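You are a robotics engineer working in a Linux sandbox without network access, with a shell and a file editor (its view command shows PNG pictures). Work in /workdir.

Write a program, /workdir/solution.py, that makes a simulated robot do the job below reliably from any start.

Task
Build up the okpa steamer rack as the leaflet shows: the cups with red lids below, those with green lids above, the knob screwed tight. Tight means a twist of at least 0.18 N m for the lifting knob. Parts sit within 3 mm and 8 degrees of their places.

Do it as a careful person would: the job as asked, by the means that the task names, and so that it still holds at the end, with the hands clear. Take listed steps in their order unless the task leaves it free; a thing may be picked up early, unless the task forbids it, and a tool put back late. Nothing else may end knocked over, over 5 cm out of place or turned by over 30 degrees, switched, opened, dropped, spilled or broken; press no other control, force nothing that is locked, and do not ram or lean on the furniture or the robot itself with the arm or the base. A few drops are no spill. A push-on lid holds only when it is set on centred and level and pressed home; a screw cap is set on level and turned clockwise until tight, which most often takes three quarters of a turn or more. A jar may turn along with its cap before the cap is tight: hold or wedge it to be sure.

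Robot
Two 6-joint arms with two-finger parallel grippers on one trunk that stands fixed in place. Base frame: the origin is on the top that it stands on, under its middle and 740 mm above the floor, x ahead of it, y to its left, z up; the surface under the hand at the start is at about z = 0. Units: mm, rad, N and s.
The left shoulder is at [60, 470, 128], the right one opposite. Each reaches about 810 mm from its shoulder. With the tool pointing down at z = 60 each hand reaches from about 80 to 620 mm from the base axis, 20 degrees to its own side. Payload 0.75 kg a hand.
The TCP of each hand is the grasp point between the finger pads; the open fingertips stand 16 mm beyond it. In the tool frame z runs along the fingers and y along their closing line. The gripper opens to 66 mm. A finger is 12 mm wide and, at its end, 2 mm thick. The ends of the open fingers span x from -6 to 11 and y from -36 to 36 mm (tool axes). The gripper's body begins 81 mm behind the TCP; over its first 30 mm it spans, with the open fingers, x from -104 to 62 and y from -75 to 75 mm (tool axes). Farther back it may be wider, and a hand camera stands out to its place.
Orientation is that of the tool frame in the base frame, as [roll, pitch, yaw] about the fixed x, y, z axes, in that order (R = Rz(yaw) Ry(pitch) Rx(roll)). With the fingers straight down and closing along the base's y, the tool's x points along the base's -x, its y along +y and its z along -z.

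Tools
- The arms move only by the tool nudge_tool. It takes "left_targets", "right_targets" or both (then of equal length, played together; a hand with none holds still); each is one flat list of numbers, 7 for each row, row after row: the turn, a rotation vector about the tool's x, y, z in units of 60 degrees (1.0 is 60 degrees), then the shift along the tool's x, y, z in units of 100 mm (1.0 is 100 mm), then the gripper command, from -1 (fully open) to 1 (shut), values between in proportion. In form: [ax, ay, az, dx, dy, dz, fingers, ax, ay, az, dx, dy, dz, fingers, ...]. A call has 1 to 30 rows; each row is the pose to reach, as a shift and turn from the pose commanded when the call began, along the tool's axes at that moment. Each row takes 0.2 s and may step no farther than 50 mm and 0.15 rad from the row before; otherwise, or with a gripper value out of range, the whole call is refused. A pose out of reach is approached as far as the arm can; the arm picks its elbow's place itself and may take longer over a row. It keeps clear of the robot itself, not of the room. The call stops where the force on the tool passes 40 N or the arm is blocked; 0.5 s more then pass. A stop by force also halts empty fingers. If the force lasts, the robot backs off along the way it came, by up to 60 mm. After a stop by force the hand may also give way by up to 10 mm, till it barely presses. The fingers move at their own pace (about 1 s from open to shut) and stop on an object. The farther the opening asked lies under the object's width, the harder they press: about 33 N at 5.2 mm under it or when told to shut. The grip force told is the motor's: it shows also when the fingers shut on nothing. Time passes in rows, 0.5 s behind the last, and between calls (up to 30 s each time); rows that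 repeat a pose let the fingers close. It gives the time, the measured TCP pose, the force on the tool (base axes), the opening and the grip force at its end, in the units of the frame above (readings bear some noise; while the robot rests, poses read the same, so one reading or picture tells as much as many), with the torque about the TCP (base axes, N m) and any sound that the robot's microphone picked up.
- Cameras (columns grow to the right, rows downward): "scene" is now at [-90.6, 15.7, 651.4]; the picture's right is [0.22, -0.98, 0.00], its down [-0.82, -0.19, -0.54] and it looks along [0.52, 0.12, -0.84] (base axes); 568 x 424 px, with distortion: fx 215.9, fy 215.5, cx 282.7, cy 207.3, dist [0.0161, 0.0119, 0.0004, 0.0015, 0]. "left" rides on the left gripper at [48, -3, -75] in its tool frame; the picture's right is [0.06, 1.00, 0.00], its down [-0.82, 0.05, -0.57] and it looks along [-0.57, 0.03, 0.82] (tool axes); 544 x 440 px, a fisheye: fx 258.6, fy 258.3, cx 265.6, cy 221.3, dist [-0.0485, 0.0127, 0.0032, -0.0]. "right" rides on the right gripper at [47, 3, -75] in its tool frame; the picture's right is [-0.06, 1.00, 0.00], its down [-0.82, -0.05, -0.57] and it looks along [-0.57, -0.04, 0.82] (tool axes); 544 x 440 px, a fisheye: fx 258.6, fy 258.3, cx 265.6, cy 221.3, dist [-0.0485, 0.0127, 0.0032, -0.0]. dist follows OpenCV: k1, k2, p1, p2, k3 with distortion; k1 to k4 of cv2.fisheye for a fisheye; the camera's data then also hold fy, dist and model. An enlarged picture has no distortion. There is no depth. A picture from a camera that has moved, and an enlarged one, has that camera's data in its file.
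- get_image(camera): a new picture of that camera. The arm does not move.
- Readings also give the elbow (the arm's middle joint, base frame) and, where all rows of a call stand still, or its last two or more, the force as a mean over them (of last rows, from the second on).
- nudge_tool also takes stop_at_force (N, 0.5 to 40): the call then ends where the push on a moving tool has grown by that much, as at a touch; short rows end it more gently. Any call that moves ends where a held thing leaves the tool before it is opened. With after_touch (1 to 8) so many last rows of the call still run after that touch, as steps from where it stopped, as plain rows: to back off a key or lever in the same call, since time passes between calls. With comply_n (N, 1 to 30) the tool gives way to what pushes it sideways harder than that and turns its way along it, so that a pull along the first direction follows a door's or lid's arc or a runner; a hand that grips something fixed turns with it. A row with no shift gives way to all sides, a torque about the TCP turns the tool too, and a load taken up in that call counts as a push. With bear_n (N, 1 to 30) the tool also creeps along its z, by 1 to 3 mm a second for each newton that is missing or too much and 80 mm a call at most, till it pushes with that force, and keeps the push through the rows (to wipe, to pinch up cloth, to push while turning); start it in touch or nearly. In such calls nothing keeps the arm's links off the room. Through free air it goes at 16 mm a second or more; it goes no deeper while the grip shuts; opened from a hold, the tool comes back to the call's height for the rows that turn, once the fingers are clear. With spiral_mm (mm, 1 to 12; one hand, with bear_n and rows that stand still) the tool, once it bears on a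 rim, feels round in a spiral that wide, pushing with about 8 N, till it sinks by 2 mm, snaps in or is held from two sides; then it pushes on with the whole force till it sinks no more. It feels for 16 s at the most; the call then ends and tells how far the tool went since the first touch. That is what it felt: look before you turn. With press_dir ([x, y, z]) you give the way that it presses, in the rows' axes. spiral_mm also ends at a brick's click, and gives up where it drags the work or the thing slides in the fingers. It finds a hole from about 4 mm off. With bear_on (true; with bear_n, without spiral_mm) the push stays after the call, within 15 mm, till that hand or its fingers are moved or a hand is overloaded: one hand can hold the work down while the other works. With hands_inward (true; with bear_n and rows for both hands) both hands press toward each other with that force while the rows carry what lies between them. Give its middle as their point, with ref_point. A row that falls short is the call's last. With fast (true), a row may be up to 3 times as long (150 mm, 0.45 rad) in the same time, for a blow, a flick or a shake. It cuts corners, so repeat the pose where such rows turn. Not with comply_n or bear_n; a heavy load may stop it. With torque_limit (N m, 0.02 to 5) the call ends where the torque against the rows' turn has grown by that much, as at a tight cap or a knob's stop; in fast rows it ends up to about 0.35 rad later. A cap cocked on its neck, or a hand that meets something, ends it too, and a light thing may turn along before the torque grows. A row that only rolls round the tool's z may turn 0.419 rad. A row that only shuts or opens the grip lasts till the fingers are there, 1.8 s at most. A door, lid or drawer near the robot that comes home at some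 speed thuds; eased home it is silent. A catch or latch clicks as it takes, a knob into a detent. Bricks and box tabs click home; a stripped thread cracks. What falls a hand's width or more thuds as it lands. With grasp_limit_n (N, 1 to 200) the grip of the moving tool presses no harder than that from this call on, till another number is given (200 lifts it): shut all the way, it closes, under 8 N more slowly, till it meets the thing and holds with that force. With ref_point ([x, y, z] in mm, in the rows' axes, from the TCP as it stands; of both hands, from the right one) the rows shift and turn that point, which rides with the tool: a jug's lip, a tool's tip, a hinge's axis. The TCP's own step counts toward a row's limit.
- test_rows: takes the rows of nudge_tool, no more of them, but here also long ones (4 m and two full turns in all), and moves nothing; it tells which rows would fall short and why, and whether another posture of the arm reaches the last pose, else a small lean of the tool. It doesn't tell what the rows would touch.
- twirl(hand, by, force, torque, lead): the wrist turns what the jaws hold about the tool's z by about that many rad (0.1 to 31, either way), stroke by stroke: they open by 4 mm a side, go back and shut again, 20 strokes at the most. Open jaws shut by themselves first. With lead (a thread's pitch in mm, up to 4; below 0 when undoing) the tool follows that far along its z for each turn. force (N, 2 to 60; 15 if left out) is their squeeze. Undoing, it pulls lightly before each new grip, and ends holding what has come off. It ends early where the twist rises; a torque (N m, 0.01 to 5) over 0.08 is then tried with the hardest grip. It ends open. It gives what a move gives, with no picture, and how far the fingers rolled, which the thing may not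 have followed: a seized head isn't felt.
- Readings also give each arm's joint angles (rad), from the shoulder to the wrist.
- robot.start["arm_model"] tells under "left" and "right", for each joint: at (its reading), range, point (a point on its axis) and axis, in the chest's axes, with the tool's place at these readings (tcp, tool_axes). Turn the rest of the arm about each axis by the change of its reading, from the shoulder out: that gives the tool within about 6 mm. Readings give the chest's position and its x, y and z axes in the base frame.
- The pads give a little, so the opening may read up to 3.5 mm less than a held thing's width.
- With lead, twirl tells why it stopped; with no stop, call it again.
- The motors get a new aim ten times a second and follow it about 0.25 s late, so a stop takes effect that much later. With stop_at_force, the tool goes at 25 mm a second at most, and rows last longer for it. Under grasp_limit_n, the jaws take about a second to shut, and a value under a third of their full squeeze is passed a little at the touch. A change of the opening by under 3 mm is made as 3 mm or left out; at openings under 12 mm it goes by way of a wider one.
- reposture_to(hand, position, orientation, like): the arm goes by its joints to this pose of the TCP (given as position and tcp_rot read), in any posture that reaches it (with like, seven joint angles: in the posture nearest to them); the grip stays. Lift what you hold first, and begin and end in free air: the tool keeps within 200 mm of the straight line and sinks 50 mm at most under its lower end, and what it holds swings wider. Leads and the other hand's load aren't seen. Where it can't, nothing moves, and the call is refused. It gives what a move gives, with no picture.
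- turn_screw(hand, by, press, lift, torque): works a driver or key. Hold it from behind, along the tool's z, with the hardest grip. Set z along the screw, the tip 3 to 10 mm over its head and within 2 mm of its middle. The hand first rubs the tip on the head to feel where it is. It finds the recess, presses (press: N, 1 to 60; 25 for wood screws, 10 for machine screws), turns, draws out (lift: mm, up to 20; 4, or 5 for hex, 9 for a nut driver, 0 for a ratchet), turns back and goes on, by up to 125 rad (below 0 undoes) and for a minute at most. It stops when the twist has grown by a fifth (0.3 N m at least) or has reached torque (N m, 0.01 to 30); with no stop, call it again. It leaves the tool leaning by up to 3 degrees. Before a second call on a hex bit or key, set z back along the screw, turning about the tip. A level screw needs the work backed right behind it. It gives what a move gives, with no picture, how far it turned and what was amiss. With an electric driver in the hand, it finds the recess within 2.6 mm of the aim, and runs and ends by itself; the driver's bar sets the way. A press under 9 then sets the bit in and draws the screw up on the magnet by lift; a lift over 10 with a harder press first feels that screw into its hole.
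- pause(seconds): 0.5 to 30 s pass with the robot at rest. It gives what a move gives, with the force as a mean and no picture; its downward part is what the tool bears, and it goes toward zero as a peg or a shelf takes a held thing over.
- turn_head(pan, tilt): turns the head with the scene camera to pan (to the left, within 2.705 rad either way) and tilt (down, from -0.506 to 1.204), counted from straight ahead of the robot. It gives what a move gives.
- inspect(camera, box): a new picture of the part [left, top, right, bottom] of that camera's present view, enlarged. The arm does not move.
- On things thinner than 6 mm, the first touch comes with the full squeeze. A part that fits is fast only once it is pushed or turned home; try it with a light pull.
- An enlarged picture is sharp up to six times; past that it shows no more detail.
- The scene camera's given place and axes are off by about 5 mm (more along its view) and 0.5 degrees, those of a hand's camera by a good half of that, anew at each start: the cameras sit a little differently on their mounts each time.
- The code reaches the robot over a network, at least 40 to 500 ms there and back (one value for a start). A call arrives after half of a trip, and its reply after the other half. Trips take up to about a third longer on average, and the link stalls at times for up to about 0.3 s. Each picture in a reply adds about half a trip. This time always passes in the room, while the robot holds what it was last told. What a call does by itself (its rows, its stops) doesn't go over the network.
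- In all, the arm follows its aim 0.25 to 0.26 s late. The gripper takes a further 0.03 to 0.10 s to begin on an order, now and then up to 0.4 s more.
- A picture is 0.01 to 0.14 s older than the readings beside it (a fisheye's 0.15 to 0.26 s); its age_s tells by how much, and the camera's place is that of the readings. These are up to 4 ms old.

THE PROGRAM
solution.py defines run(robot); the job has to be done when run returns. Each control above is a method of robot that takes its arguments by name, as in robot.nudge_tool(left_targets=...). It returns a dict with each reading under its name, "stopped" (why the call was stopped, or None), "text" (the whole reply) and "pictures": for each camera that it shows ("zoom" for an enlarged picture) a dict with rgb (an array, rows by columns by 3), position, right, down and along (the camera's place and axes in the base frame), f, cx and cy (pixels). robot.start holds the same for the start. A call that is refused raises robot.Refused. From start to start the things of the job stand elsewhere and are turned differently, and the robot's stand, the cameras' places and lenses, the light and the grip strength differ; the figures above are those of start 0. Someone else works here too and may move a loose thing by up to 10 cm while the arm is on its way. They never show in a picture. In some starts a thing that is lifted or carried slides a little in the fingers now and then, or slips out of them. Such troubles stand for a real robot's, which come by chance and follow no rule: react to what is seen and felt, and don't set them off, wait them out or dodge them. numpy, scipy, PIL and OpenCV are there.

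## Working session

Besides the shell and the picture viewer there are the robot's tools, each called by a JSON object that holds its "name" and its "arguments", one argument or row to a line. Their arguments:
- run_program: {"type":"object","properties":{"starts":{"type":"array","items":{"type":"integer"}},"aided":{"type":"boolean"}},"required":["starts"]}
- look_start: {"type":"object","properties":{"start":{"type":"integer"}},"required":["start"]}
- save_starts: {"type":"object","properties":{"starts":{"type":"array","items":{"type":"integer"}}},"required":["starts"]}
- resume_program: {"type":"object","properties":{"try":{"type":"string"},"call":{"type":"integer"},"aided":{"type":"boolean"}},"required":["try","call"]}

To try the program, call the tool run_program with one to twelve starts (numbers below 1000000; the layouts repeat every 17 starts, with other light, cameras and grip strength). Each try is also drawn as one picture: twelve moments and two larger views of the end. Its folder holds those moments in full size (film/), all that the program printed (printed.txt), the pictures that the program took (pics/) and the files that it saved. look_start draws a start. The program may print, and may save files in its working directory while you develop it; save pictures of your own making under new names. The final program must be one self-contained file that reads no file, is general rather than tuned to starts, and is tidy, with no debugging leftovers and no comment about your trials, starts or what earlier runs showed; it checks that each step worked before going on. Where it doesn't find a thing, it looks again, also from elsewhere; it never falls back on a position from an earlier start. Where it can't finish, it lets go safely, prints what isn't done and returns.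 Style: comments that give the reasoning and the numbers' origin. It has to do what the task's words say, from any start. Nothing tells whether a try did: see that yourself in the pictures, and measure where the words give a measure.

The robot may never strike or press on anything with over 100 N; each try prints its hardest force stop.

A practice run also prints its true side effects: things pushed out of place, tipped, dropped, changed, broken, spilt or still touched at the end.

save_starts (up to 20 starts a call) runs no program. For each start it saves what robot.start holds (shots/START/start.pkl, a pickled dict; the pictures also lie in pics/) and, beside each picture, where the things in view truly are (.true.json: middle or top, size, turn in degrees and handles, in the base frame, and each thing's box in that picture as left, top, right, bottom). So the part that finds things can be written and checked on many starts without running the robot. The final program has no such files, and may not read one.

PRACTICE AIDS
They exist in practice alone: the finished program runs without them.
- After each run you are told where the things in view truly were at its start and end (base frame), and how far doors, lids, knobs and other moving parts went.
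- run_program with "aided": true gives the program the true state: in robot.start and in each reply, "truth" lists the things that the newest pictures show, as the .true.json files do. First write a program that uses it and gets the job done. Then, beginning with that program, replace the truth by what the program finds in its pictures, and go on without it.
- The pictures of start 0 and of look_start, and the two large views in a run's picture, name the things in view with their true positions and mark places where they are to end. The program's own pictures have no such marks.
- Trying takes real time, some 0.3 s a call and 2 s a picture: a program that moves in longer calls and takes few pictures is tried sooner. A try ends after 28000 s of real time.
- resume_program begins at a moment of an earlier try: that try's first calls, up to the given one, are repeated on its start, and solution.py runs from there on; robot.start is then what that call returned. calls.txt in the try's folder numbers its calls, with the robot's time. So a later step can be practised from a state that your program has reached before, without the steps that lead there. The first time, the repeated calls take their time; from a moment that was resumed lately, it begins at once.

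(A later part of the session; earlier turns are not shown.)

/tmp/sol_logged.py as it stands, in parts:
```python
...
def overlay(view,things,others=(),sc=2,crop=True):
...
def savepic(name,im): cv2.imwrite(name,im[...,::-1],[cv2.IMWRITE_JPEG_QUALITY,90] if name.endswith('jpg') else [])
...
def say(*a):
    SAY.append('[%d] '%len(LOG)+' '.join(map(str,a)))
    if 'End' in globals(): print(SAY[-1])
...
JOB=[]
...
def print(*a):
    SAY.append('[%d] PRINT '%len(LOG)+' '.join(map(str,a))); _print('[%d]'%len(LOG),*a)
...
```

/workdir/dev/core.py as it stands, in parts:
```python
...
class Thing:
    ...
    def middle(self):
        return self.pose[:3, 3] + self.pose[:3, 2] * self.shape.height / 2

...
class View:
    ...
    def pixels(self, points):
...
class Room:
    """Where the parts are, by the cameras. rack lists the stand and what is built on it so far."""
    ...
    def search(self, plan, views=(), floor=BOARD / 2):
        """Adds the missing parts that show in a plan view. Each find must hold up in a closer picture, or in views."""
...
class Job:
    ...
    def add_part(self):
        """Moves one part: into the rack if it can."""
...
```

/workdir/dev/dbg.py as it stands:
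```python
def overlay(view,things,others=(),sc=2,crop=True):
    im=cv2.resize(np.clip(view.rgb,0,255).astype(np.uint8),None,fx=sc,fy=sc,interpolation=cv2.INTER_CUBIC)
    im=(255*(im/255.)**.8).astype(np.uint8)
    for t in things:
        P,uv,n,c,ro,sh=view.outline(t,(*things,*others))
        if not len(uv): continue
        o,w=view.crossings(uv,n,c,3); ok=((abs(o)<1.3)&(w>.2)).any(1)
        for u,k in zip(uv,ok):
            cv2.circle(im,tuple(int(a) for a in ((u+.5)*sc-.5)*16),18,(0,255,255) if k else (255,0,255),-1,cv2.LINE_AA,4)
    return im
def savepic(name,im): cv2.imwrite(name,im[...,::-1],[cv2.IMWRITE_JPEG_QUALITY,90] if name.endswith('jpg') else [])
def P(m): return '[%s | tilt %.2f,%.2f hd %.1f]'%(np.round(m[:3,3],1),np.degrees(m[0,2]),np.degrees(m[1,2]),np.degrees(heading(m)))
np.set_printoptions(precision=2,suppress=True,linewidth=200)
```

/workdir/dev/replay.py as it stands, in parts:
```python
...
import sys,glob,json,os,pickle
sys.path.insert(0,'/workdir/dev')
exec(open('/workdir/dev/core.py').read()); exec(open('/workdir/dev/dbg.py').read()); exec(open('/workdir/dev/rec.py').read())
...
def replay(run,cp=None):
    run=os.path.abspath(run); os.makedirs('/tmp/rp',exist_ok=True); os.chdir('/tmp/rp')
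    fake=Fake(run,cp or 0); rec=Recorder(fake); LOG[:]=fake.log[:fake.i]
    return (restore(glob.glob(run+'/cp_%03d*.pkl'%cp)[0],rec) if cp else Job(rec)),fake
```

{"name": "run_program", "arguments": {
  "starts": [182,186,190]
}}

```text
start 182: the program ran to its end; ended at 921 s after 590 calls; force stops 0; side effects: none; picture: runs/046_start182/film.png
truly, at the start (base frame, mm): steamer stand middle [271.0, 96.0, 80.0], turned 176.0 degrees; steamer tier middle [396.0, 396.0, 24.0], turned 93.0 degrees; red okpa cup middle [204.0, 465.0, 35.0], turned 103.0 degrees; red okpa cup middle [20.0, -296.0, 26.0], turned 34.0 degrees; red okpa cup middle [66.0, 237.0, 26.0], turned 124.0 degrees; red okpa cup middle [444.0, -90.0, 25.0], turned -176.0 degrees; steamer tier middle [485.0, -334.0, 24.0], turned 95.0 degrees; green okpa cup middle [261.0, -363.0, 35.0], turned 149.0 degrees; green okpa cup middle [238.0, 379.0, 35.0], turned 130.0 degrees; green okpa cup middle [258.0, -262.0, 35.0], turned -175.0 degrees; green okpa cup middle [482.0, -22.0, 26.0], turned -22.0 degrees; spacer sleeve middle [325.0, 266.0, 29.0], turned 6.0 degrees; lifting knob middle [499.0, 116.0, 14.0], turned 27.0 degrees; yellow t-shirt middle [300.0, 644.0, 35.0], its own corners (two of the hem, then the upper outer ends) [[295.0, 563.0, 2.0], [277.0, 639.0, 1.0], [398.0, 660.0, 1.0], [227.0, 583.0, 3.0]], the middle of its top edge [353.0, 736.0, 2.0], 17% lying open; right cup board middle [354.0, -281.0, 5.0], turned -91.0 degrees; left cup board middle [360.0, 365.0, 5.0], turned -90.0 degrees
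truly, at the end (base frame, mm): steamer stand middle [273.0, 95.0, 80.0], turned 175.0 degrees; steamer tier middle [273.0, 95.0, 60.0], turned 83.0 degrees; red okpa cup middle [226.0, 58.0, 44.0], turned -126.0 degrees; red okpa cup middle [238.0, 142.0, 44.0], turned 153.0 degrees; red okpa cup middle [309.0, 47.0, 44.0], turned -164.0 degrees; steamer tier middle [273.0, 95.0, 130.0], turned 175.0 degrees; green okpa cup middle [311.0, 49.0, 114.0], turned 136.0 degrees; green okpa cup middle [235.0, 140.0, 114.0], turned 103.0 degrees; green okpa cup middle [318.0, 133.0, 114.0], turned -124.0 degrees; green okpa cup middle [229.0, 57.0, 114.0], turned -1.0 degrees; lifting knob middle [273.0, 95.0, 159.0], turned -29.0 degrees; left cup board middle [360.0, 365.0, 5.0], turned -90.0 degrees; yellow t-shirt middle [300.0, 644.0, 35.0], its own corners (two of the hem, then the upper outer ends) [[295.0, 563.0, 2.0], [277.0, 639.0, 1.0], [398.0, 660.0, 1.0], [227.0, 583.0, 3.0]], the middle of its top edge [353.0, 736.0, 2.0], 17% lying open; right cup board middle [354.0, -281.0, 5.0], turned -91.0 degrees
[590] The rack is built and its knob is tight.
[590] real 2385 cpu 128

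start 186: the program ran to its end; ended at 826 s after 672 calls; force stops 0; side effects: none; picture: runs/046_start186/film.png
truly, at the start (base frame, mm): steamer stand middle [325.0, 7.0, 80.0], turned -91.0 degrees; steamer tier middle [424.0, 384.0, 24.0], turned -89.0 degrees; red okpa cup middle [53.0, 252.0, 26.0], turned -119.0 degrees; red okpa cup middle [241.0, -267.0, 35.0], turned 131.0 degrees; red okpa cup middle [139.0, 303.0, 26.0], turned -3.0 degrees; red okpa cup middle [478.0, 33.0, 26.0], turned 95.0 degrees; steamer tier middle [445.0, -346.0, 24.0], turned 161.0 degrees; green okpa cup middle [206.0, -361.0, 35.0], turned -124.0 degrees; green okpa cup middle [236.0, 214.0, 35.0], turned 153.0 degrees; green okpa cup middle [114.0, -113.0, 26.0], turned -82.0 degrees; green okpa cup middle [398.0, 183.0, 30.0], turned -105.0 degrees; spacer sleeve middle [370.0, 258.0, 29.0], turned 133.0 degrees; lifting knob middle [494.0, -44.0, 14.0], turned -124.0 degrees; right cup board middle [363.0, -251.0, 5.0], turned -89.0 degrees; left cup board middle [366.0, 344.0, 5.0], turned -89.0 degrees; yellow t-shirt middle [300.0, 644.0, 35.0], its own corners (two of the hem, then the upper outer ends) [[295.0, 563.0, 2.0], [277.0, 639.0, 1.0], [398.0, 661.0, 1.0], [227.0, 583.0, 3.0]], the middle of its top edge [352.0, 736.0, 2.0], 17% lying open
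truly, at the end (base frame, mm): steamer stand middle [327.0, 7.0, 80.0], turned -92.0 degrees; steamer tier middle [327.0, 6.0, 130.0], turned 178.0 degrees; red okpa cup middle [286.0, 49.0, 44.0], turned -108.0 degrees; red okpa cup middle [285.0, -35.0, 44.0], turned 177.0 degrees; red okpa cup middle [368.0, -36.0, 44.0], turned -54.0 degrees; red okpa cup middle [369.0, 48.0, 44.0], turned 64.0 degrees; steamer tier middle [327.0, 6.0, 60.0], turned 179.0 degrees; green okpa cup middle [366.0, -37.0, 114.0], turned -165.0 degrees; green okpa cup middle [286.0, 48.0, 114.0], turned 141.0 degrees; green okpa cup middle [283.0, -34.0, 114.0], turned -110.0 degrees; green okpa cup middle [368.0, 47.0, 114.0], turned -102.0 degrees; lifting knob middle [327.0, 7.0, 159.0], turned -109.0 degrees; left cup board middle [366.0, 344.0, 5.0], turned -89.0 degrees; yellow t-shirt middle [300.0, 644.0, 35.0], its own corners (two of the hem, then the upper outer ends) [[295.0, 563.0, 2.0], [277.0, 639.0, 1.0], [398.0, 661.0, 1.0], [227.0, 583.0, 3.0]], the middle of its top edge [352.0, 736.0, 2.0], 17% lying open; right cup board middle [363.0, -251.0, 5.0], turned -89.0 degrees
[547] Looking again: the rack or the knob over it is not where it was.
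[672] The rack is built and its knob is tight.
[672] real 2469 cpu 139

start 190: the program ran to its end; ended at 1186 s after 687 calls; force stops 0; side effects: none; picture: runs/046_start190/film.png
truly, at the start (base frame, mm): steamer stand middle [311.0, 136.0, 80.0], turned 25.0 degrees; steamer tier middle [418.0, 490.0, 24.0], turned -90.0 degrees; red okpa cup middle [211.0, 587.0, 35.0], turned 1.0 degrees; red okpa cup middle [259.0, -102.0, 35.0], turned -155.0 degrees; red okpa cup middle [101.0, 317.0, 26.0], turned -3.0 degrees; red okpa cup middle [489.0, 88.0, 26.0], turned 173.0 degrees; steamer tier middle [443.0, -281.0, 24.0], turned 174.0 degrees; green okpa cup middle [133.0, -242.0, 26.0], turned 129.0 degrees; green okpa cup middle [213.0, 450.0, 35.0], turned 58.0 degrees; green okpa cup middle [103.0, -23.0, 26.0], turned 113.0 degrees; green okpa cup middle [373.0, 270.0, 25.0], turned -179.0 degrees; spacer sleeve middle [426.0, 279.0, 13.0], turned 0.0 degrees; lifting knob middle [393.0, -60.0, 23.0], turned 149.0 degrees; right cup board middle [360.0, -150.0, 5.0], turned -90.0 degrees; steamer leaflet middle [639.0, 170.0, 133.0], turned -89.0 degrees; left cup board middle [360.0, 450.0, 5.0], turned -90.0 degrees
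truly, at the end (base frame, mm): steamer stand middle [313.0, 140.0, 80.0], turned 24.0 degrees; steamer tier middle [313.0, 140.0, 60.0], turned -156.0 degrees; red okpa cup middle [259.0, 161.0, 44.0], turned -112.0 degrees; red okpa cup middle [369.0, 120.0, 44.0], turned 148.0 degrees; red okpa cup middle [293.0, 85.0, 44.0], turned 180.0 degrees; steamer tier middle [313.0, 140.0, 130.0], turned -66.0 degrees; green okpa cup middle [368.0, 120.0, 114.0], turned 84.0 degrees; green okpa cup middle [334.0, 196.0, 114.0], turned 9.0 degrees; green okpa cup middle [291.0, 86.0, 114.0], turned -178.0 degrees; green okpa cup middle [257.0, 162.0, 114.0], turned 139.0 degrees; lifting knob middle [313.0, 140.0, 159.0], turned 133.0 degrees; left cup board middle [360.0, 450.0, 5.0], turned -90.0 degrees; yellow t-shirt middle [300.0, 744.0, 35.0], its own corners (two of the hem, then the upper outer ends) [[295.0, 663.0, 2.0], [277.0, 739.0, 1.0], [398.0, 761.0, 1.0], [227.0, 683.0, 3.0]], the middle of its top edge [352.0, 836.0, 2.0], 17% lying open; right cup board middle [360.0, -150.0, 5.0], turned -90.0 degrees
[354] Looking again: no sleeve is to be seen.
[687] The rack is built and its knob is tight.
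[687] real 3158 cpu 189
```

```bash
cd /workdir && for s in 186 182 190; do echo == $s; awk '/TAKE knob/{p=1} p' runs/046_start$s/say.txt | grep -v "^\[[0-9]*\] roll" | cut -c1-230 | head -40; done
```

```text
== 186
[495] TAKE knob right cost 8.8 at [[491.4 -36.2   3.8] | tilt -0.14,-0.13 hd -138.1] lean 55 t 555 real 1395 cpu 109
[499] look r drift [-1.  -1.1  1.1] [-0.1  0.1 -0. ] | knob 0.88 by [ 2.2  0.7 -2.5] [0. 0. 0.]
[502] look r drift [-2.2 -1.5  1.1] [-0.1  0.  -0. ] | knob 0.93 by [ 0.3  0.2 -0.1] [0.2 0.1 0. ]
[507] look r drift [-0.6 -3.3 -0.8] [-0.  0.  0.] | load 0.96 by [ 2.5 -0.3 -2.3] [-0.2 -0.   0.3]
[507] width 34.2
[511] look r drift [ 0.5 -0.6 -0.4] [-0.1 -0.3 -0.6] | stand 0.90 by [ 0.2  0.1 -0.1] [ 0.  0. -0.] hd -0.6 askew -0.5 true  | load 0.77 by [-0.4 -1.8 -0.3] [ 0.7 -0.1 -0.2]
[513] dip 7 -> 4.9 [[ -0.6   1.8 172.7] | tilt -1.39,1.40 hd 165.2] [1.5, 0.4, 3.1]
[515] look r drift [-0.2 -0.1 -1. ] [-0.2 -0.3 -0.4] | stand 0.92 by [-0.3 -0.1  0.2] [-0.  0. -0.] hd -0.7 askew -0.4 true  | load 0.70 by [0.6 0.4 0.3] [0.4 0.2 0.2]
[520] trim 5 [1.6 0.3] [-0.3  0.6  0.2] -> [-2.7 -0.9] [-0.3  0.2  1.6]
[522] look r drift [-0.7 -0.4 -1.4] [-0.2 -0.2 -0.4] | stand 0.92 by [-0.   0.   0.1] [ 0. -0. -0.] hd -0.7 askew -0.4 true  | load 0.70 by [0.5 0.8 0.3] [0.3 0.3 0.3]
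[525] trim 3 [-2.  -0.6] [0.  0.2 2. ] -> [-0.4 -0.4] [ 0.2 -0.   1.4]
[527] look r drift [-0.4 -0.2 -1.3] [-0.2 -0.3 -0.5] | stand 0.92 by [ 0.  0. -0.] [-0. -0. -0.] hd -0.7 askew -0.4 true  | load 0.69 by [ 0.1 -0.2  0.1] [ 0.5  0.5 -0. ]
[532] trim 5 [-0.5 -0.5] [0.6 0.4 1.8] -> [0.7 1.4] [0.4 0.8 1.1]
[534] trim 2 [0.7 1.4] [0.4 0.8 1.1] -> [-0.7 -0.3] [-0.4  0.4  1.4]
[535] dip 8 -> 5.9 [[  1.6  -0.4 164.4] | tilt -0.89,0.74 hd 163.6] [-4.8, -4.7, -0.3]
[540] trim 5 [-0.7 -1.7] [-0.5  0.3  1.4] -> [ 0.4 -1. ] [-0.4  0.2  0.7]
[541] dip 8 -> 6.2 [[  1.8  -0.7 157.8] | tilt -0.35,0.24 hd 164.2] [-4.2, -4.7, 0.8]
[544] trim 3 [-0.6 -1.6] [-0.4  0.3  0.8] -> [-0.4 -0.7] [-0.3  0.2  0.6]
[545] dip 8 -> 0.0 [[  0.   -0.3 157.7] | tilt -0.18,-0.15 hd 164.4] [1.5, 1.6, 9.8]
[547] look r drift [-0.3 -0.4 -1. ] [-0.  -0.2 -0.2] | stand 0.90 by [-0.  -0.  -0.1] [0. 0. 0.] hd -0.7 askew -0.5 true  | load 0.55 by [-0.1  0.2 -0.1] [0.2 0.3 0.1]
[547] PRINT Looking again: the rack or the knob over it is not where it was.
[560] SEEN missing [] sightings [7, 7] s(327,14,79) k(319,-471,256 t56)
[565] look r drift [ 0.1 -0.6 -1.4] [-0.1 -0.3 -0.6] | stand 0.92 by [ 0.4  0.1 -0.1] [ 0.  -0.1  0. ] hd -0.6 askew -0.6 true  | load 0.69 by [-0.9 -0.6  1.5] [0.1 0.4 0.8]
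[567] dip 7 -> 6.8 [[ -1.1   0.3 169.6] | tilt -0.94,1.03 hd 164.9] [1.8, 0.6, 3.5]
[569] look r drift [ 0.4 -0.8 -0.3] [-0.3 -0.1 -0.4] | stand 0.91 by [-0.4 -0.   0.2] [-0.   0.1 -0. ] hd -0.6 askew -0.4 true  | load 0.63 by [-0.3 -0.5 -1.3] [0.2 0.5 0.4]
[570] trim 1 [-1.   1.3] [0.4 0.2 0.5] -> [-0.4  0.3] [0.  0.1 0.5]
[572] look r drift [-0.4 -0.2 -0.9] [-0.2 -0.3 -0.4] | stand 0.91 by [ 0.1 -0.  -0.1] [-0. -0. -0.] hd -0.7 askew -0.4 true  | load 0.57 by [0.7 0.4 0.2] [0.4 0.1 0.2]
[573] dip 8 -> 6.9 [[  0.    1.3 162.8] | tilt -0.34,0.40 hd 164.3] [-2.4, -2.8, 0.1]
[576] trim 3 [ 1.1 -0.2] [-0.   0.1  0.7] -> [ 0.4 -0.4] [-0.3 -0.   0.7]
[577] dip 8 -> 4.6 [[  0.7  -0.  157.4] | tilt -0.21,-0.03 hd 164.3] [-3.2, -4.7, 2.3]
[578] dip 8 -> 0.0 [[  2.    0.1 157.3] | tilt -0.60,-0.25 hd 164.3] [-2.6, -3.4, 6.8]
[580] look r drift [ 0.  -0.8 -0.1] [-0.2 -0.  -0.3] | stand 0.89 by [-0.  -0.1  0.1] [-0.  0.  0.] hd -0.6 askew -0.4 true  | load 0.65 by [-0.7 -0.2 -1.3] [0.1 0.4 0.3]
[584] trim 4 [-0.4 -1.1] [-0.2 -0.3  1. ] -> [ 0.2 -0.7] [-0.2  0.   0.2]
[585] dip 8 -> -0.0 [[  0.9  -0.  158.5] | tilt 0.05,-0.14 hd 164.5] [-5.4, -2.3, 9.2]
[587] look r drift [ 0.3 -0.8 -0.1] [-0.2  0.  -0.4] | stand 0.89 by [0.  0.  0.1] [-0. -0. -0.] hd -0.6 askew -0.4 true  | load 0.63 by [ 0.1 -0.3 -0.6] [0.2 0.1 0.3]
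[592] trim 5 [-0.8  0.8] [ 0.2 -0.3  3.8] -> [ 0.6 -0.5] [-0.9  0.4  2.5]
[593] dip 8 -> 0.1 [[  3.2   1.1 157.9] | tilt -0.79,0.24 hd 165.2] [-1.3, -1.6, 9.2]
[595] look r drift [ 0.7 -1.2 -0. ] [-0.2 -0.2 -0.4] | stand 0.89 by [ 0.1  0.  -0.1] [ 0. -0.  0.] hd -0.6 askew -0.5 true  | load 0.60 by [-3.2  0.9  2.6] [0.4 0.6 0.1]
[600] trim 5 [ 3.3 -7.8] [-0.1  0.5 -2.8] -> [-2.8  0.7] [ 1.1 -1.3 -1.6]
[601] dip 8 -> -0.2 [[ -2.8  -2.4 158.6] | tilt 1.12,-1.42 hd 163.6] [0.2, 0.9, 9.9]
== 182
[505] TAKE knob left cost 4.1 at [[489.3 110.    3.6] | tilt -0.17,-0.14 hd -139.8] lean 15 t 741 real 1702 cpu 117
[509] look l drift [-1.2  0.9  1.1] [0.1 0.1 0. ] | knob 0.95 by [ 3.5  0.5 -4. ] [ 0.  -0.1 -0. ]
[512] look l drift [-1.   0.1 -0.3] [-0.  0. -0.] | knob 0.95 by [ 0.2 -0.1  0.1] [ 0. -0.  0.]
[517] look l drift [-0.8  0.3 -0.9] [-0. -0. -0.] | load 0.93 by [ 0.1 -0.3 -0.8] [-0.  -0.1  0. ]
[517] width 33.8
[521] look l drift [-0.2  0.3 -0.6] [ 0.1  0.1 -0.1] | stand 0.92 by [-0. -0.  0.] [-0.  0.  0.] hd -4.7 askew 0.1 true  | load 0.86 by [-0.3  0.3 -0.4] [-0.  -0.1  0.1]
[523] dip 7 -> 8.5 [[ -1.   -1.2 169.9] | tilt -1.33,-1.04 hd -75.2] [0.1, 0.9, 1.7]
[525] look l drift [-0.3 -0.3 -0. ] [ 0.1  0.  -0.1] | stand 0.91 by [ 0.1  0.  -0. ] [ 0. -0. -0.] hd -4.7 askew 0.1 true  | load 0.82 by [-0.7 -0.1 -0.5] [-0.1 -0.   0.1]
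[526] dip 8 -> 6.5 [[  0.3  -1.6 164. ] | tilt -0.70,-0.66 hd -75.4] [0.1, 1.4, 2.6]
[527] trim 1 [1.4 0.4] [0.1 0.2 0.4] -> [ 0.3 -0.1] [0.  0.5 0.1]
[528] dip 8 -> 4.9 [[  0.7   0.5 157.4] | tilt 0.02,-0.52 hd -75.1] [-2.8, 3.2, 5.2]
[529] dip 8 -> 6.0 [[  0.9   0.2 151.3] | tilt 0.70,0.10 hd -75.0] [-2.8, 4.0, 1.8]
[534] look l drift [-0.1 -0.1 -0.6] [ 0.  0. -0.] | stand 0.93 by [ 0.4 -0.2 -0. ] [0.  0.1 0. ] hd -4.7 askew 0.1 true  | knob 0.83 by [ 0.5 -0.4 -0.3] [0. 0. 0.]
[534] ACCEPT? knob 0.83 [[ 0.1  0.  -0.3] | tilt 0.00,-0.02 hd -75.0]
[538] look l drift [ 0.4  0.5 -0.4] [-0.  -0.   0.1] | stand 0.92 by [ 0. -0. -0.] [-0. -0. -0.] hd -4.7 askew 0.1 true  | knob 0.86 [[  0.1   0.2 149.9] | tilt -0.01,-0.02 hd -75.1]
[541] look l drift [-0.1  0.1 -1.1] [ 0.1  0.1 -0. ] | stand 0.93 by [ 0.  -0.   0.1] [-0. -0. -0.] hd -4.7 askew 0.1 true  | knob 0.96 [[  0.3   0.1 149.6] | tilt -0.01,-0.00 hd -75.0]
[543] trim 1 [0.3 1.2] [ 0.1 -0.1  0. ] -> [-0.8  0.3] [-0.4  0.1  0.1]
[581] look l drift [ 0.2 -0.  -0.8] [-0.1 -0.1  0.1] | stand 0.95 by [ 1.3 -1.2  0.1] [ 0.   0.  -0.1] hd -4.8 askew 0.0 true  | knob 0.91 [[  0.1   0.  143.8] | tilt -0.01,-0.00 hd -75.1]
[590] PRINT The rack is built and its knob is tight.
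[590] PRINT real 2385 cpu 128
== 190
[599] TAKE knob left cost 5.5 at [[400.  -59.8   4.4] | tilt -0.06,-0.05 hd -135.7] lean 30 t 934 real 2344 cpu 177
[604] look l drift [0.9 1.  0.1] [ 0.1 -0.1  0. ] | knob 0.91 by [-0.5 -0.1  0.2] [0. 0. 0.]
[607] look l drift [ 1.3  1.1 -2.1] [ 0. -0.  0.] | knob 0.97 by [-0.2 -0.   0.2] [ 0. -0. -0.]
[612] look l drift [ 0. -0.  0.] [ 0. -0.  0.] | load 0.98 by [-0.7  0.1 -0.8] [ 0.1 -0.1 -0.1]
[612] width 35.0
[616] look l drift [-0.4 -0.2 -0.6] [ 0.1 -0.2 -0.1] | stand 0.93 by [-0.  -0.1 -0.2] [-0.1  0.1 -0. ] hd 23.7 askew 0.2 true  | load 0.92 by [ 0.5 -0.4  0.5] [-0.1 -0.   0.1]
[618] dip 7 -> 6.0 [[ -0.1   2.4 173.6] | tilt -0.25,2.27 hd -149.9] [0.5, -0.8, 3.5]
[620] look l drift [-0.3 -0.4  0.1] [-0.1 -0.2 -0.1] | stand 0.93 by [0.  0.  0.1] [-0. -0. -0.] hd 23.7 askew 0.3 true  | load 0.95 by [-0.6 -0.2 -0.5] [ 0.  -0.2  0. ]
[621] dip 8 -> 7.4 [[ -0.1   0.9 166.8] | tilt -0.33,1.47 hd -150.0] [-1.5, 1.3, 1.3]
[622] dip 8 -> 6.5 [[  0.    0.3 160.2] | tilt -0.13,0.59 hd -149.9] [-0.7, 1.4, 0.5]
[623] dip 8 -> 2.0 [[  0.1   0.2 158.2] | tilt -0.08,0.31 hd -149.9] [-3.5, 4.1, 7.0]
[625] look l drift [ 0.1  0.5 -0. ] [-0.1 -0.3 -0. ] | stand 0.95 by [-0.   0.   0.1] [-0.  0. -0.] hd 23.7 askew 0.3 true  | load 0.96 by [ 0.3  0.9 -0.1] [-0.1 -0.1  0. ]
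[626] trim 1 [-0.2 -1.2] [ 0.3  0.4 -0.1] -> [-0.3 -0.3] [0.6 0.3 0. ]
[627] dip 8 -> 1.5 [[  0.2  -0.8 149.7] | tilt 0.14,-0.56 hd -150.0] [-5.6, 7.0, 10.1]
[632] look l drift [-0.3  0.6 -0.1] [-0.1 -0.2 -0. ] | stand 0.94 by [ 0.2 -0.2 -0.1] [ 0.  0. -0.] hd 23.7 askew 0.3 true  | knob 0.91 by [ 0.6 -0.6 -0.9] [ 0.1 -0.1 -0. ]
[632] ACCEPT? knob 0.91 [[ 0.2 -0.5 -0.8] | tilt -0.10,-0.03 hd -150.0]
[636] look l drift [-0.   0.  -0.7] [ 0.1 -0.1 -0. ] | stand 0.93 by [-0.  -0.  -0.1] [-0.   0.1  0. ] hd 23.7 askew 0.3 true  | knob 0.86 [[  0.2  -0.4 149.5] | tilt -0.01,0.02 hd -150.0]
[639] look l drift [ 0.2 -0.2 -0.4] [ 0. -0.  0.] | stand 0.93 by [ 0.   0.  -0.1] [ 0.  0. -0.] hd 23.7 askew 0.3 true  | knob 0.94 [[  0.1  -0.5 149.5] | tilt -0.01,0.02 hd -150.0]
[678] look l drift [ 0.5  0.6 -0.3] [-0.1 -0.2  0.2] | stand 0.96 by [ 0.7 -0.6 -0. ] [ 0. -0. -0.] hd 23.7 askew 0.3 true  | knob 0.98 [[  0.2  -0.2 143.5] | tilt -0.01,0.00 hd -150.1]
[687] PRINT The rack is built and its knob is tight.
[687] PRINT real 3158 cpu 189
```

```bash
cd /workdir && cat src/b_shapes.py
```

```text
# ------------------------------------------------------------------ shapes

# What lies on the inner side of an edge. The last three tell an outline from the
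# shadows and parallel edges near it; the others mirror too much to be relied on.
METAL, YELLOW, WHITE, DARK, RED, GREEN = range(6)


def ring(radius, z, x=0.0, y=0.0):
    """Points and tangents of a level circle."""
    count = int(12 * np.sqrt(radius))
    a = (np.arange(count) + .5) * 2 * np.pi / count
    out = np.c_[np.cos(a), np.sin(a), 0 * a]
    return radius * out + (x, y, z), np.cross(Z, out)


def line(a, b):
    """Points and tangents of a straight edge."""
    a, b = np.array(a, float), np.array(b, float)
    count = int(2.6 * np.sqrt(norm(b - a)))
    share = (np.arange(count)[:, None] + .5) / count
    return a + share * (b - a), np.tile(unit(b - a), (count, 1))


class Shape:
    """A turned part, as the cameras see it and as it stands in the way.

    profiles: runs of (radius, z, colour of the face that follows), drawn upward.
    marks: further edges. solids: further cones (z0, r0, z1, r1, holes).
    plate: radius, thickness and holes (x, y, radius) of a disc at its foot.
    rough: how far the true outline may stray from this one; ribs: how much farther at its widest.
    """

    def __init__(self, profiles, marks=(), solids=(), plate=None, rough=.1, ribs=0.0):
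        self.marks, self.rough, self.ribs = [(p, t, 0 * p) for p, t in marks], rough, ribs
        self.faces = [(a, b) for run in profiles for a, b in zip(run, run[1:]) if b[1] > a[1]]
        self.cones = [(a[1], a[0], b[1], b[0], ()) for a, b in self.faces] + list(solids)
        if plate:
            radius, top, holes = plate
            self.cones.append((0, radius, top, radius, holes))
            for outward, (x, y, r) in [(1, (0, 0, radius))] + [(-1, hole) for hole in holes]:
                points, tangents = ring(r, top, x, y)
                self.marks.append((points, tangents, outward * np.cross(tangents, Z)))
        self.height = max(c[2] for c in self.cones)
        self.radius = max(max(c[1], c[3]) for c in self.cones)
        rims = []
        for run in profiles:
            for before, (r, z, colour), after in zip(run, run[1:], run[2:]):
                points, tangents = ring(r, z)
                out = np.cross(tangents, Z)
                back, on = (unit((v[0] - r) * out + (v[1] - z) * Z) for v in (before, after))
                rims.append((points, tangents, back, on, np.tile([before[2], colour], (len(out), 1))))
        self.rims = [np.concatenate(column) for column in zip(*rims)]
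        self.skin = np.vstack([ring(r, z)[0][::3] for z0, r0, z1, r1, _ in self.cones
                               for r, z in ((r0, z0), (r1, z1))])

    def edges(self, eye):
        """Points, tangents, inward directions, colours and roughness of the edges that show from eye."""
        points, tangents, back, on, colours = self.rims
        sight = unit(eye - points)
        facing = np.c_[(np.cross(back, tangents) * sight).sum(1), (np.cross(tangents, on) * sight).sum(1)] > 0
        # A top that is seen at under 30 degrees mirrors the room, whatever its colour.
        colours = np.where(((on[:, 2] == 0) & facing[:, 1] & (abs(sight[:, 2]) < .5))[:, None], METAL, colours)
        # A crease within one colour is too faint to use, except on metal.
        shows = facing.any(1) & ~(facing.all(1) & (colours[:, 0] == colours[:, 1]) & (colours[:, 0] != METAL))
        seen = np.where(facing, colours, -1)
        inward = np.where(seen[:, :1] >= seen[:, 1:], back, on)
        found = [(points[shows], tangents[shows], inward[shows], seen.max(1)[shows])]
        for (r0, z0, colour), (r1, z1, _) in self.faces:
            grazing = (r0 + (r1 - r0) * (eye[2] - z0) / (z1 - z0)) / (norm(eye[:2]) + 1e-9)
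            if z1 - z0 > 3 and abs(grazing) < 1:
                for side in (-1, 1):
                    a = np.arctan2(eye[1], eye[0]) + side * np.arccos(grazing)
                    out = np.array([np.cos(a), np.sin(a), 0])
                    p, t = line(r0 * out + z0 * Z, r1 * out + z1 * Z)
                    found.append((p, t, 0 * p - out, np.full(len(p), colour)))
        found = [(*edge, self.rough + self.ribs * (norm(edge[0][:, :2], axis=1) > self.radius - .1)) for edge in found]
        # Where a plate's wall shows, its bevel and its lower edge crowd round the upper one.
        found += [(p, t, t, np.full(len(p), METAL), self.rough + .7 * ramp((wall * unit(eye - p)).sum(1), 0, .2))
                  for p, t, wall in self.marks]
        return [np.concatenate(column) for column in zip(*found)]

    def hides(self, points, eye):
        """Which points the part hides from eye. It is shrunk by 0.3 mm, so as to keep its own outline."""
        ray = unit(eye - points)
        rise = np.where(abs(ray[:, 2]) < 1e-6, 1e-6, ray[:, 2])
        hidden = np.zeros(len(points), bool)
        for z0, r0, z1, r1, holes in self.cones:
            ends = np.sort((np.array([[z0 + .1], [z1 - .1]]) - points[:, 2]) / rise, axis=0)
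            ends = np.clip(ends, .3, norm(eye - points, axis=1))
            slope = (r1 - r0) / (z1 - z0)
            wide, widens = r0 - .3 + slope * (points[:, 2] - z0), slope * rise
            a = (ray[:, :2] ** 2).sum(1) - widens ** 2
            b = (points[:, :2] * ray[:, :2]).sum(1) - wide * widens
            for t in (*ends, np.clip(-b / np.maximum(a, 1e-9), *ends)):
                at = points[:, :2] + t[:, None] * ray[:, :2]
                inside = (ends[1] > ends[0]) & (norm(at, axis=1) < wide + t * widens)
                for x, y, r in holes:
                    inside &= norm(at - (x, y), axis=1) > r + .3
                hidden |= inside
        return hidden

    def distance(self, points):
        """How far points lie outside the part, holes counted as filled."""
        r, z = np.hypot(points[..., 0], points[..., 1]), points[..., 2]
        least = np.inf
        for z0, r0, z1, r1, _ in self.cones:
            side, end = r - np.interp(z, (z0, z1), (r0, r1)), np.maximum(z0 - z, z - z1)
            outside = np.hypot(np.maximum(side, 0), np.maximum(end, 0))
            least = np.minimum(least, outside + np.minimum(np.maximum(side, end), 0))
        return least


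class Block:
    """A convex piece of the robot, given by its two ends (z, x from, x to, y from, y to)."""

    def __init__(self, *ends, spacing=8):
        ends = np.array(ends, float)
        size = np.ptp(ends[:, 1:3]), np.ptp(ends[:, 3:]), np.ptp(ends[:, 0])
        grid = np.array(list(itertools.product(*(np.linspace(0, 1, int(s / spacing) + 2) for s in size))))
        u, v, w = grid[(grid % 1 == 0).any(1)].T
        z, x0, x1, y0, y1 = (ends[0] + np.outer(w, ends[1] - ends[0])).T
        self.skin = np.c_[x0 + u * (x1 - x0), y0 + v * (y1 - y0), z]
        self.planes = np.unique(ConvexHull(self.skin).equations.round(5), axis=0)

    def hides(self, points, eye):
        """As Shape.hides, but grown by 1.5 mm, so that the piece's own outline isn't taken for a part's."""
        normals, offsets = self.planes[:, :3], self.planes[:, 3] - 1.5
        at_eye = normals @ eye + offsets
        if at_eye.max() < 10:       # the camera's own housing
            return np.zeros(len(points), bool)
        at_point = points @ normals.T + offsets
        crossing = at_point / (at_point - at_eye + 1e-9)
        enters = np.where(at_eye < at_point, crossing, 0).max(1)
        leaves = np.where(at_eye >= at_point, crossing, 1).min(1)
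        return np.maximum(enters, 0) < np.minimum(leaves, 1)


class Thing:
    """A shape at a pose."""

    def __init__(self, shape, at, kind=None):
        self.shape, self.pose, self.kind = shape, at, kind
        self.shown = 0.0        # in the last fit: the share of its outline that was in view
        self.support = 0.0      # and the share of that which lay on edges
        self.origin = at        # where it was last taken from
        self.carrier = None     # once it is in the rack: what holds it, a tier or the stand
        self.seat = None        # and its pose in the frame of that

    @property
    def middle(self):
        return self.pose[:3, 3] + self.pose[:3, 2] * self.shape.height / 2

    @property
    def skin(self):
        return place(self.pose, self.shape.skin)

    def distance(self, points):
        return self.shape.distance(place(inv(self.pose), points))


# The parts' sizes, as fitted to their outlines in enlarged pictures.
PLATE, HUB, SLEEVE, COLLAR, STUD_TOP = 2.6, 30.0, 40.0, 44.4, 158.7
ROD_TOP = COLLAR + HUB + SLEEVE + HUB       # where the knob ends up
THREAD_TOP = 150.4                          # down to here the knob slides over the stud
SQUARE_TOP = 138.0                          # above this the rod tapers
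CUP_SHOULDER = 29.5                         # a cup hangs in its hole by this step
BOARD = 9.0                                 # the wooden boards that parts may stand on
HOLES = [(58.8 * np.cos(a), 58.8 * np.sin(a), 25.1) for a in np.array([45, 135, 225, 315]) * DEG]
SQUARE = np.array([(1, 1), (-1, 1), (-1, -1), (1, -1)])


def cup_shape(lid):
    return Shape([[(0, .5, YELLOW), (20.1, .5, YELLOW), (24.9, CUP_SHOULDER, WHITE), (27.5, CUP_SHOULDER, WHITE),
                   (27.75, 40.8, lid), (28.05, 50.5, lid), (27.05, 51.5, lid), (0, 51.5, lid)]], rough=.2)


SHAPES = {
    'stand': Shape([[(11.85, 4.8, METAL), (11.85, COLLAR, METAL), (0, COLLAR, METAL)],
                    [(2.85, ROD_TOP, METAL), (2.85, STUD_TOP - 1, METAL), (2, STUD_TOP, METAL)]],
                   marks=[line((*5 * c, COLLAR), (*5 * c, SQUARE_TOP)) for c in SQUARE],
                   solids=[(COLLAR, 5.2, 141, 5.2, ())], plate=(89.68, 4.8, ())),
    'tier': Shape([[(11.9, PLATE, METAL), (11.9, HUB, METAL), (0, HUB, METAL)]],
                  marks=[line((*4.9 * SQUARE[i - 1], HUB), (*4.9 * SQUARE[i], HUB)) for i in range(4)],
                  plate=(93.8, PLATE, HOLES)),
    'red cup': cup_shape(RED),
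    'green cup': cup_shape(GREEN),
    'sleeve': Shape([[(0, 0, METAL), (13, 0, METAL), (13, SLEEVE, METAL), (0, SLEEVE, METAL)]],
                    marks=[ring(7, 0), ring(7, SLEEVE)]),
    'knob': Shape([[(r, z, DARK) for r, z in ((0, 0), (16.5, 0), (17.5, 3.5), (17.5, 24.3), (15, 28), (0, 28))]],
                  rough=.15, ribs=.5),      # ten ribs stand out to a radius of 18
}
BORE = Shape([[(0, 0, DARK), (3, 0, DARK), (3, .2, DARK), (0, .2, DARK)]])      # the black hole in the knob's underside


def column(x, y, z, height, radius, narrowing=0):
    profile = [(0, 0, METAL), (radius, 0, METAL), (radius - narrowing, height, METAL), (0, height, METAL)]
    return Thing(Shape([profile]), pose((x, y, z)))


# What the arms keep clear of besides the parts, with margins round what the pictures show of it.
# Wide columns stand for flat faces.
FIXTURES = [column(0, 0, 0, 30, 50), column(0, 0, 0, 700, 30),      # the robot's trunk
            column(9540, 0, 0, 270, 9000, 80),                      # the table's far side, where the leaflet leans back
            column(300, -9590, 0, 2000, 9000)]                      # the wall on the right
FOOT = [column(0, 0, 0, 87, 107), column(0, 0, 0, 170, 58)]         # an arm's; test_rows counts its plate that high
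```

```bash
cd /workdir && awk '/\[601\] dip/{p=1} p' runs/046_start186/say.txt | grep -v "^\[[0-9]*\] roll" | cut -c1-200 | head -20; ls runs/046_start186/cp_* | tail -6 | tr '\n' ' '; cat > /tmp/k1.py <<'E'
import sys; sys.path.insert(0,'/workdir/dev')
from replay import *; import replay as RP
run,cp,out=sys.argv[1],int(sys.argv[2]),sys.argv[3]
want=list(map(int,sys.argv[4:]))
job,fake=replay(run,cp); RP.JOB[:]=[job]
ims=[]
_l=Room.look
def look(self,arm,part=None,*a,**k):
    d=_l(self,arm,part,*a,**k)
    if part and fake.i in want:
        col=[]
        for v in LAST['views']:
            im=overlay(v,[part],LAST['others'],4); c=(v.pixels(part.middle[None])[0]*4).astype(int)
            im=np.pad(im,((400,400),(400,400),(0,0)))[c[1]+400-230:c[1]+400+230,c[0]+400-230:c[0]+400+230]
            col.append((255*(im/255.)**.7).astype(np.uint8))
        ims.append(np.vstack(col))
    return d
Room.look=look
try: job.add_part()
except (End,Trouble) as e: print('ended',e)
savepic(out,np.hstack(ims))
E
python3 /tmp/k1.py runs/046_start186 495 /tmp/k.png 507 511 527 547 2>&1 | tail -3
```

```text
[601] dip 8 -> -0.2 [[ -2.8  -2.4 158.6] | tilt 1.12,-1.42 hd 163.6] [0.2, 0.9, 9.9]
[603] look r drift [ 0.3 -0.9 -0.3] [-0.2  0.  -0.3] | stand 0.89 by [-0.1 -0.  -0.1] [-0.  0.  0.] hd -0.6 askew -0.5 true  | load 0.55 by [1.8 0.4 0. ] [ 0.2 -0.3  0.2]
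[608] trim 5 [-4.3  3.5] [ 0.7 -1.5  4.8] -> [-1.3  0.2] [-1.4  0.1  1.9]
[609] dip 8 -> 4.8 [[  0.4  -0.  151.7] | tilt -0.82,-0.51 hd 166.1] [-0.1, -4.3, 2.3]
[614] look r drift [ 0.3 -0.8 -0.7] [ 0.1 -0.2 -0.4] | stand 0.93 by [-0.2 -0.3  0.1] [-0.  0. -0.] hd -0.6 askew -0.5 true  | knob 0.79 by [-0.2 -0.1 -0.2] [ 0.1  0.1 -0.1]
[614] ACCEPT? knob 0.79 [[ 0.1  0.1 -0.3] | tilt -0.13,-0.09 hd 164.9]
[620] look l drift [ 0.1  0.  -0.6] [0. 0. 0.] | stand 0.92 by [ 0.1 -0.  -0. ] [-0.  0. -0.] hd -0.7 askew -0.4 true  | knob 0.81 [[  0.   -0.5 149.7] | tilt 0.01,0.01 hd 164.9]
[623] look l drift [ 0.1 -0.  -0.6] [0.  0.  0.1] | stand 0.92 by [ 0.   0.  -0.1] [ 0.  0. -0.] hd -0.7 askew -0.5 true  | knob 0.88 [[ -0.   -0.6 149.3] | tilt 0.01,0.01 hd 164.9]
[625] trim 1 [0.9 1. ] [ 0.1 -0.1  0.3] -> [0.3 0.2] [-0. -0.  0.]
[663] look l drift [ 0.6  0.2 -1. ] [ 0.1 -0.1 -0.3] | stand 0.95 by [ 0.7 -0.4 -0.2] [-0. -0. -0.] hd -0.7 askew -0.5 true  | knob 0.94 [[  0.3  -0.4 144.1] | tilt 0.01,0.01 hd 165.0]
[672] PRINT The rack is built and its knob is tight.
[672] PRINT real 2469 cpu 139
runs/046_start186/cp_432.pkl runs/046_start186/cp_466.pkl runs/046_start186/cp_495.pkl runs/046_start186/cp_547o.pkl runs/046_start186/cp_560.pkl runs/046_start186/cp_614.pkl [529] trim 2 [-0.7 -0.5] [0.7 0.3 1.8] -> [0.8 0.1] [0.6 0.7 0.9]
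[530] dip 8 -> 0.8 [[ -2.    1.1 168.4] | tilt 0.17,0.61 hd 163.6] [-0.6, -2.0, 0.8]
ended log has nudge_tool at 530, asked get_image
```

View /tmp/k.png

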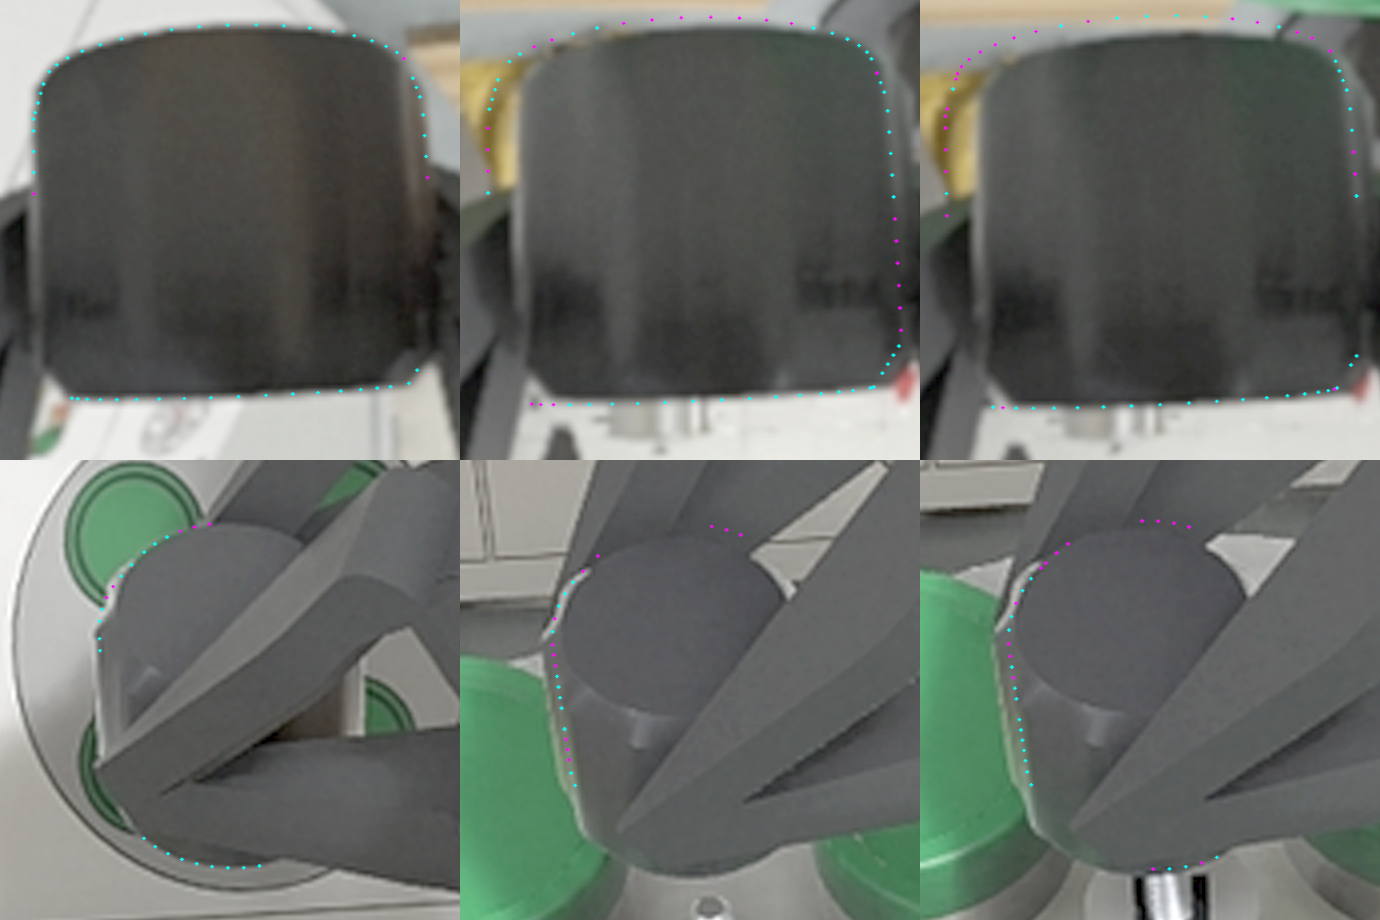

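```bash
cd /workdir && cat dev/core.py | head -20; ls -d runs/*/ | sed 's/runs\///; s/_start.*//' | sort | uniq -c | tail -24 | tr '\n' ';'; echo; for r in 025 029 036 038 042 046; do echo -n "$r: "; ls runs/${r}_start*/say.txt 2>/dev/null | wc -l; done; cat runs/045_start182/pics/612_left.json; echo; cat runs/045_start182/pics/613_zoom.json; echo; python3 - <<'E'
import re,glob,collections
S=collections.defaultdict(list)
for f in sorted(glob.glob('/workdir/runs/0[34][2-8]_start*/say.txt')):
    if not re.search('036|038|042|046',f): continue
    kind=None
    for l in open(f):
        m=re.search(r'TAKE (red cup|green cup|knob|sleeve|tier)',l)
        if m: kind=m[1]
        m=re.search(r'\| stand .*\| load ([\d.]+) by \[([^\]]*)\]',l)
        if m: S[kind].append((float(m[1]),sum(float(x)**2 for x in m[2].split())**.5,f.split('/')[3]))
import numpy as np
for k,v in S.items():
    a=np.array([x[:2] for x in v]); print(k,len(v),'support pct',np.percentile(a[:,0],[0,1,5,25,50]).round(2),'move pct',np.percentile(a[:,1],[50,75,95,99]).round(1))
    print('   low:',collections.Counter(x[2] for x in v if x[0]<.72).most_common())
E
```

```text
"""Builds up the okpa steamer rack: tier, red cups, sleeve, tier, green cups, knob.

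The arms are too soft and their readings too far off to work blind, so all
places come from pictures, by fitting the parts' outlines to the edges seen:

1. The scene camera finds the parts. Its frame, levelled to the table, is the world.
2. Each hand looks at those parts from several postures, which calibrates its arm.
3. Each part is measured again before it is gripped, once more in the fingers
   over its place, and a last time after it is let go.

Units are mm, rad, N and s. A pose is a 4 x 4 matrix. A part's own frame lies
in the middle of its underside, with z up its axis.
"""
import functools
import itertools
from collections import namedtuple

import cv2
import numpy as np
from numpy.linalg import inv, norm
      7 022;      7 023;      7 024;     10 025;      2 026;      1 027;      1 028;     10 029;      1 030;      2 032;      1 033;      2 034;      1 035;     12 036;      1 037;     12 038;      1 039;     12 040;      1 041;     12 042;      1 043;     12 044;     12 045;      3 046;
025: 0
029: 0
036: 12
038: 12
042: 12
046: 3
{"position": [219.8, 65.5, 264.6], "right": [0.9778, 0.2092, 0.0163], "down": [0.1145, -0.597, 0.794], "along": [0.1759, -0.7744, -0.6077], "f": 258.6, "cx": 265.6, "cy": 221.3, "fy": 258.3, "dist": [-0.0485, 0.0127, 0.0032, -0.0], "model": "fisheye", "age_s": 0.206}
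{"position": [-99.5, 3.4, 641.5], "right": [0.0549, -0.9985, 0.0], "down": [-0.9138, -0.0502, -0.4031], "along": [0.4025, 0.0221, -0.9151], "f": 1123.5, "cx": 250.6, "cy": 333.1, "age_s": 0.065}
tier 253 support pct [0.88 0.9  0.91 0.93 0.95] move pct [0.8 1.1 2.2 5.6]
   low: []
red cup 495 support pct [0.71 0.76 0.82 0.89 0.94] move pct [0.8 1.2 2.  2.7]
   low: [('038_start139', 1)]
sleeve 119 support pct [0.75 0.76 0.8  0.92 0.96] move pct [0.7 1.  1.6 5.2]
   low: []
green cup 503 support pct [0.68 0.79 0.83 0.9  0.94] move pct [0.9 1.2 2.1 3.5]
   low: [('038_start138', 1)]
knob 191 support pct [0.48 0.53 0.62 0.8  0.89] move pct [0.7 1.1 1.9 5. ]
   low: [('046_start186', 11), ('036_start120', 6), ('038_start140', 3), ('038_start134', 1)]
```

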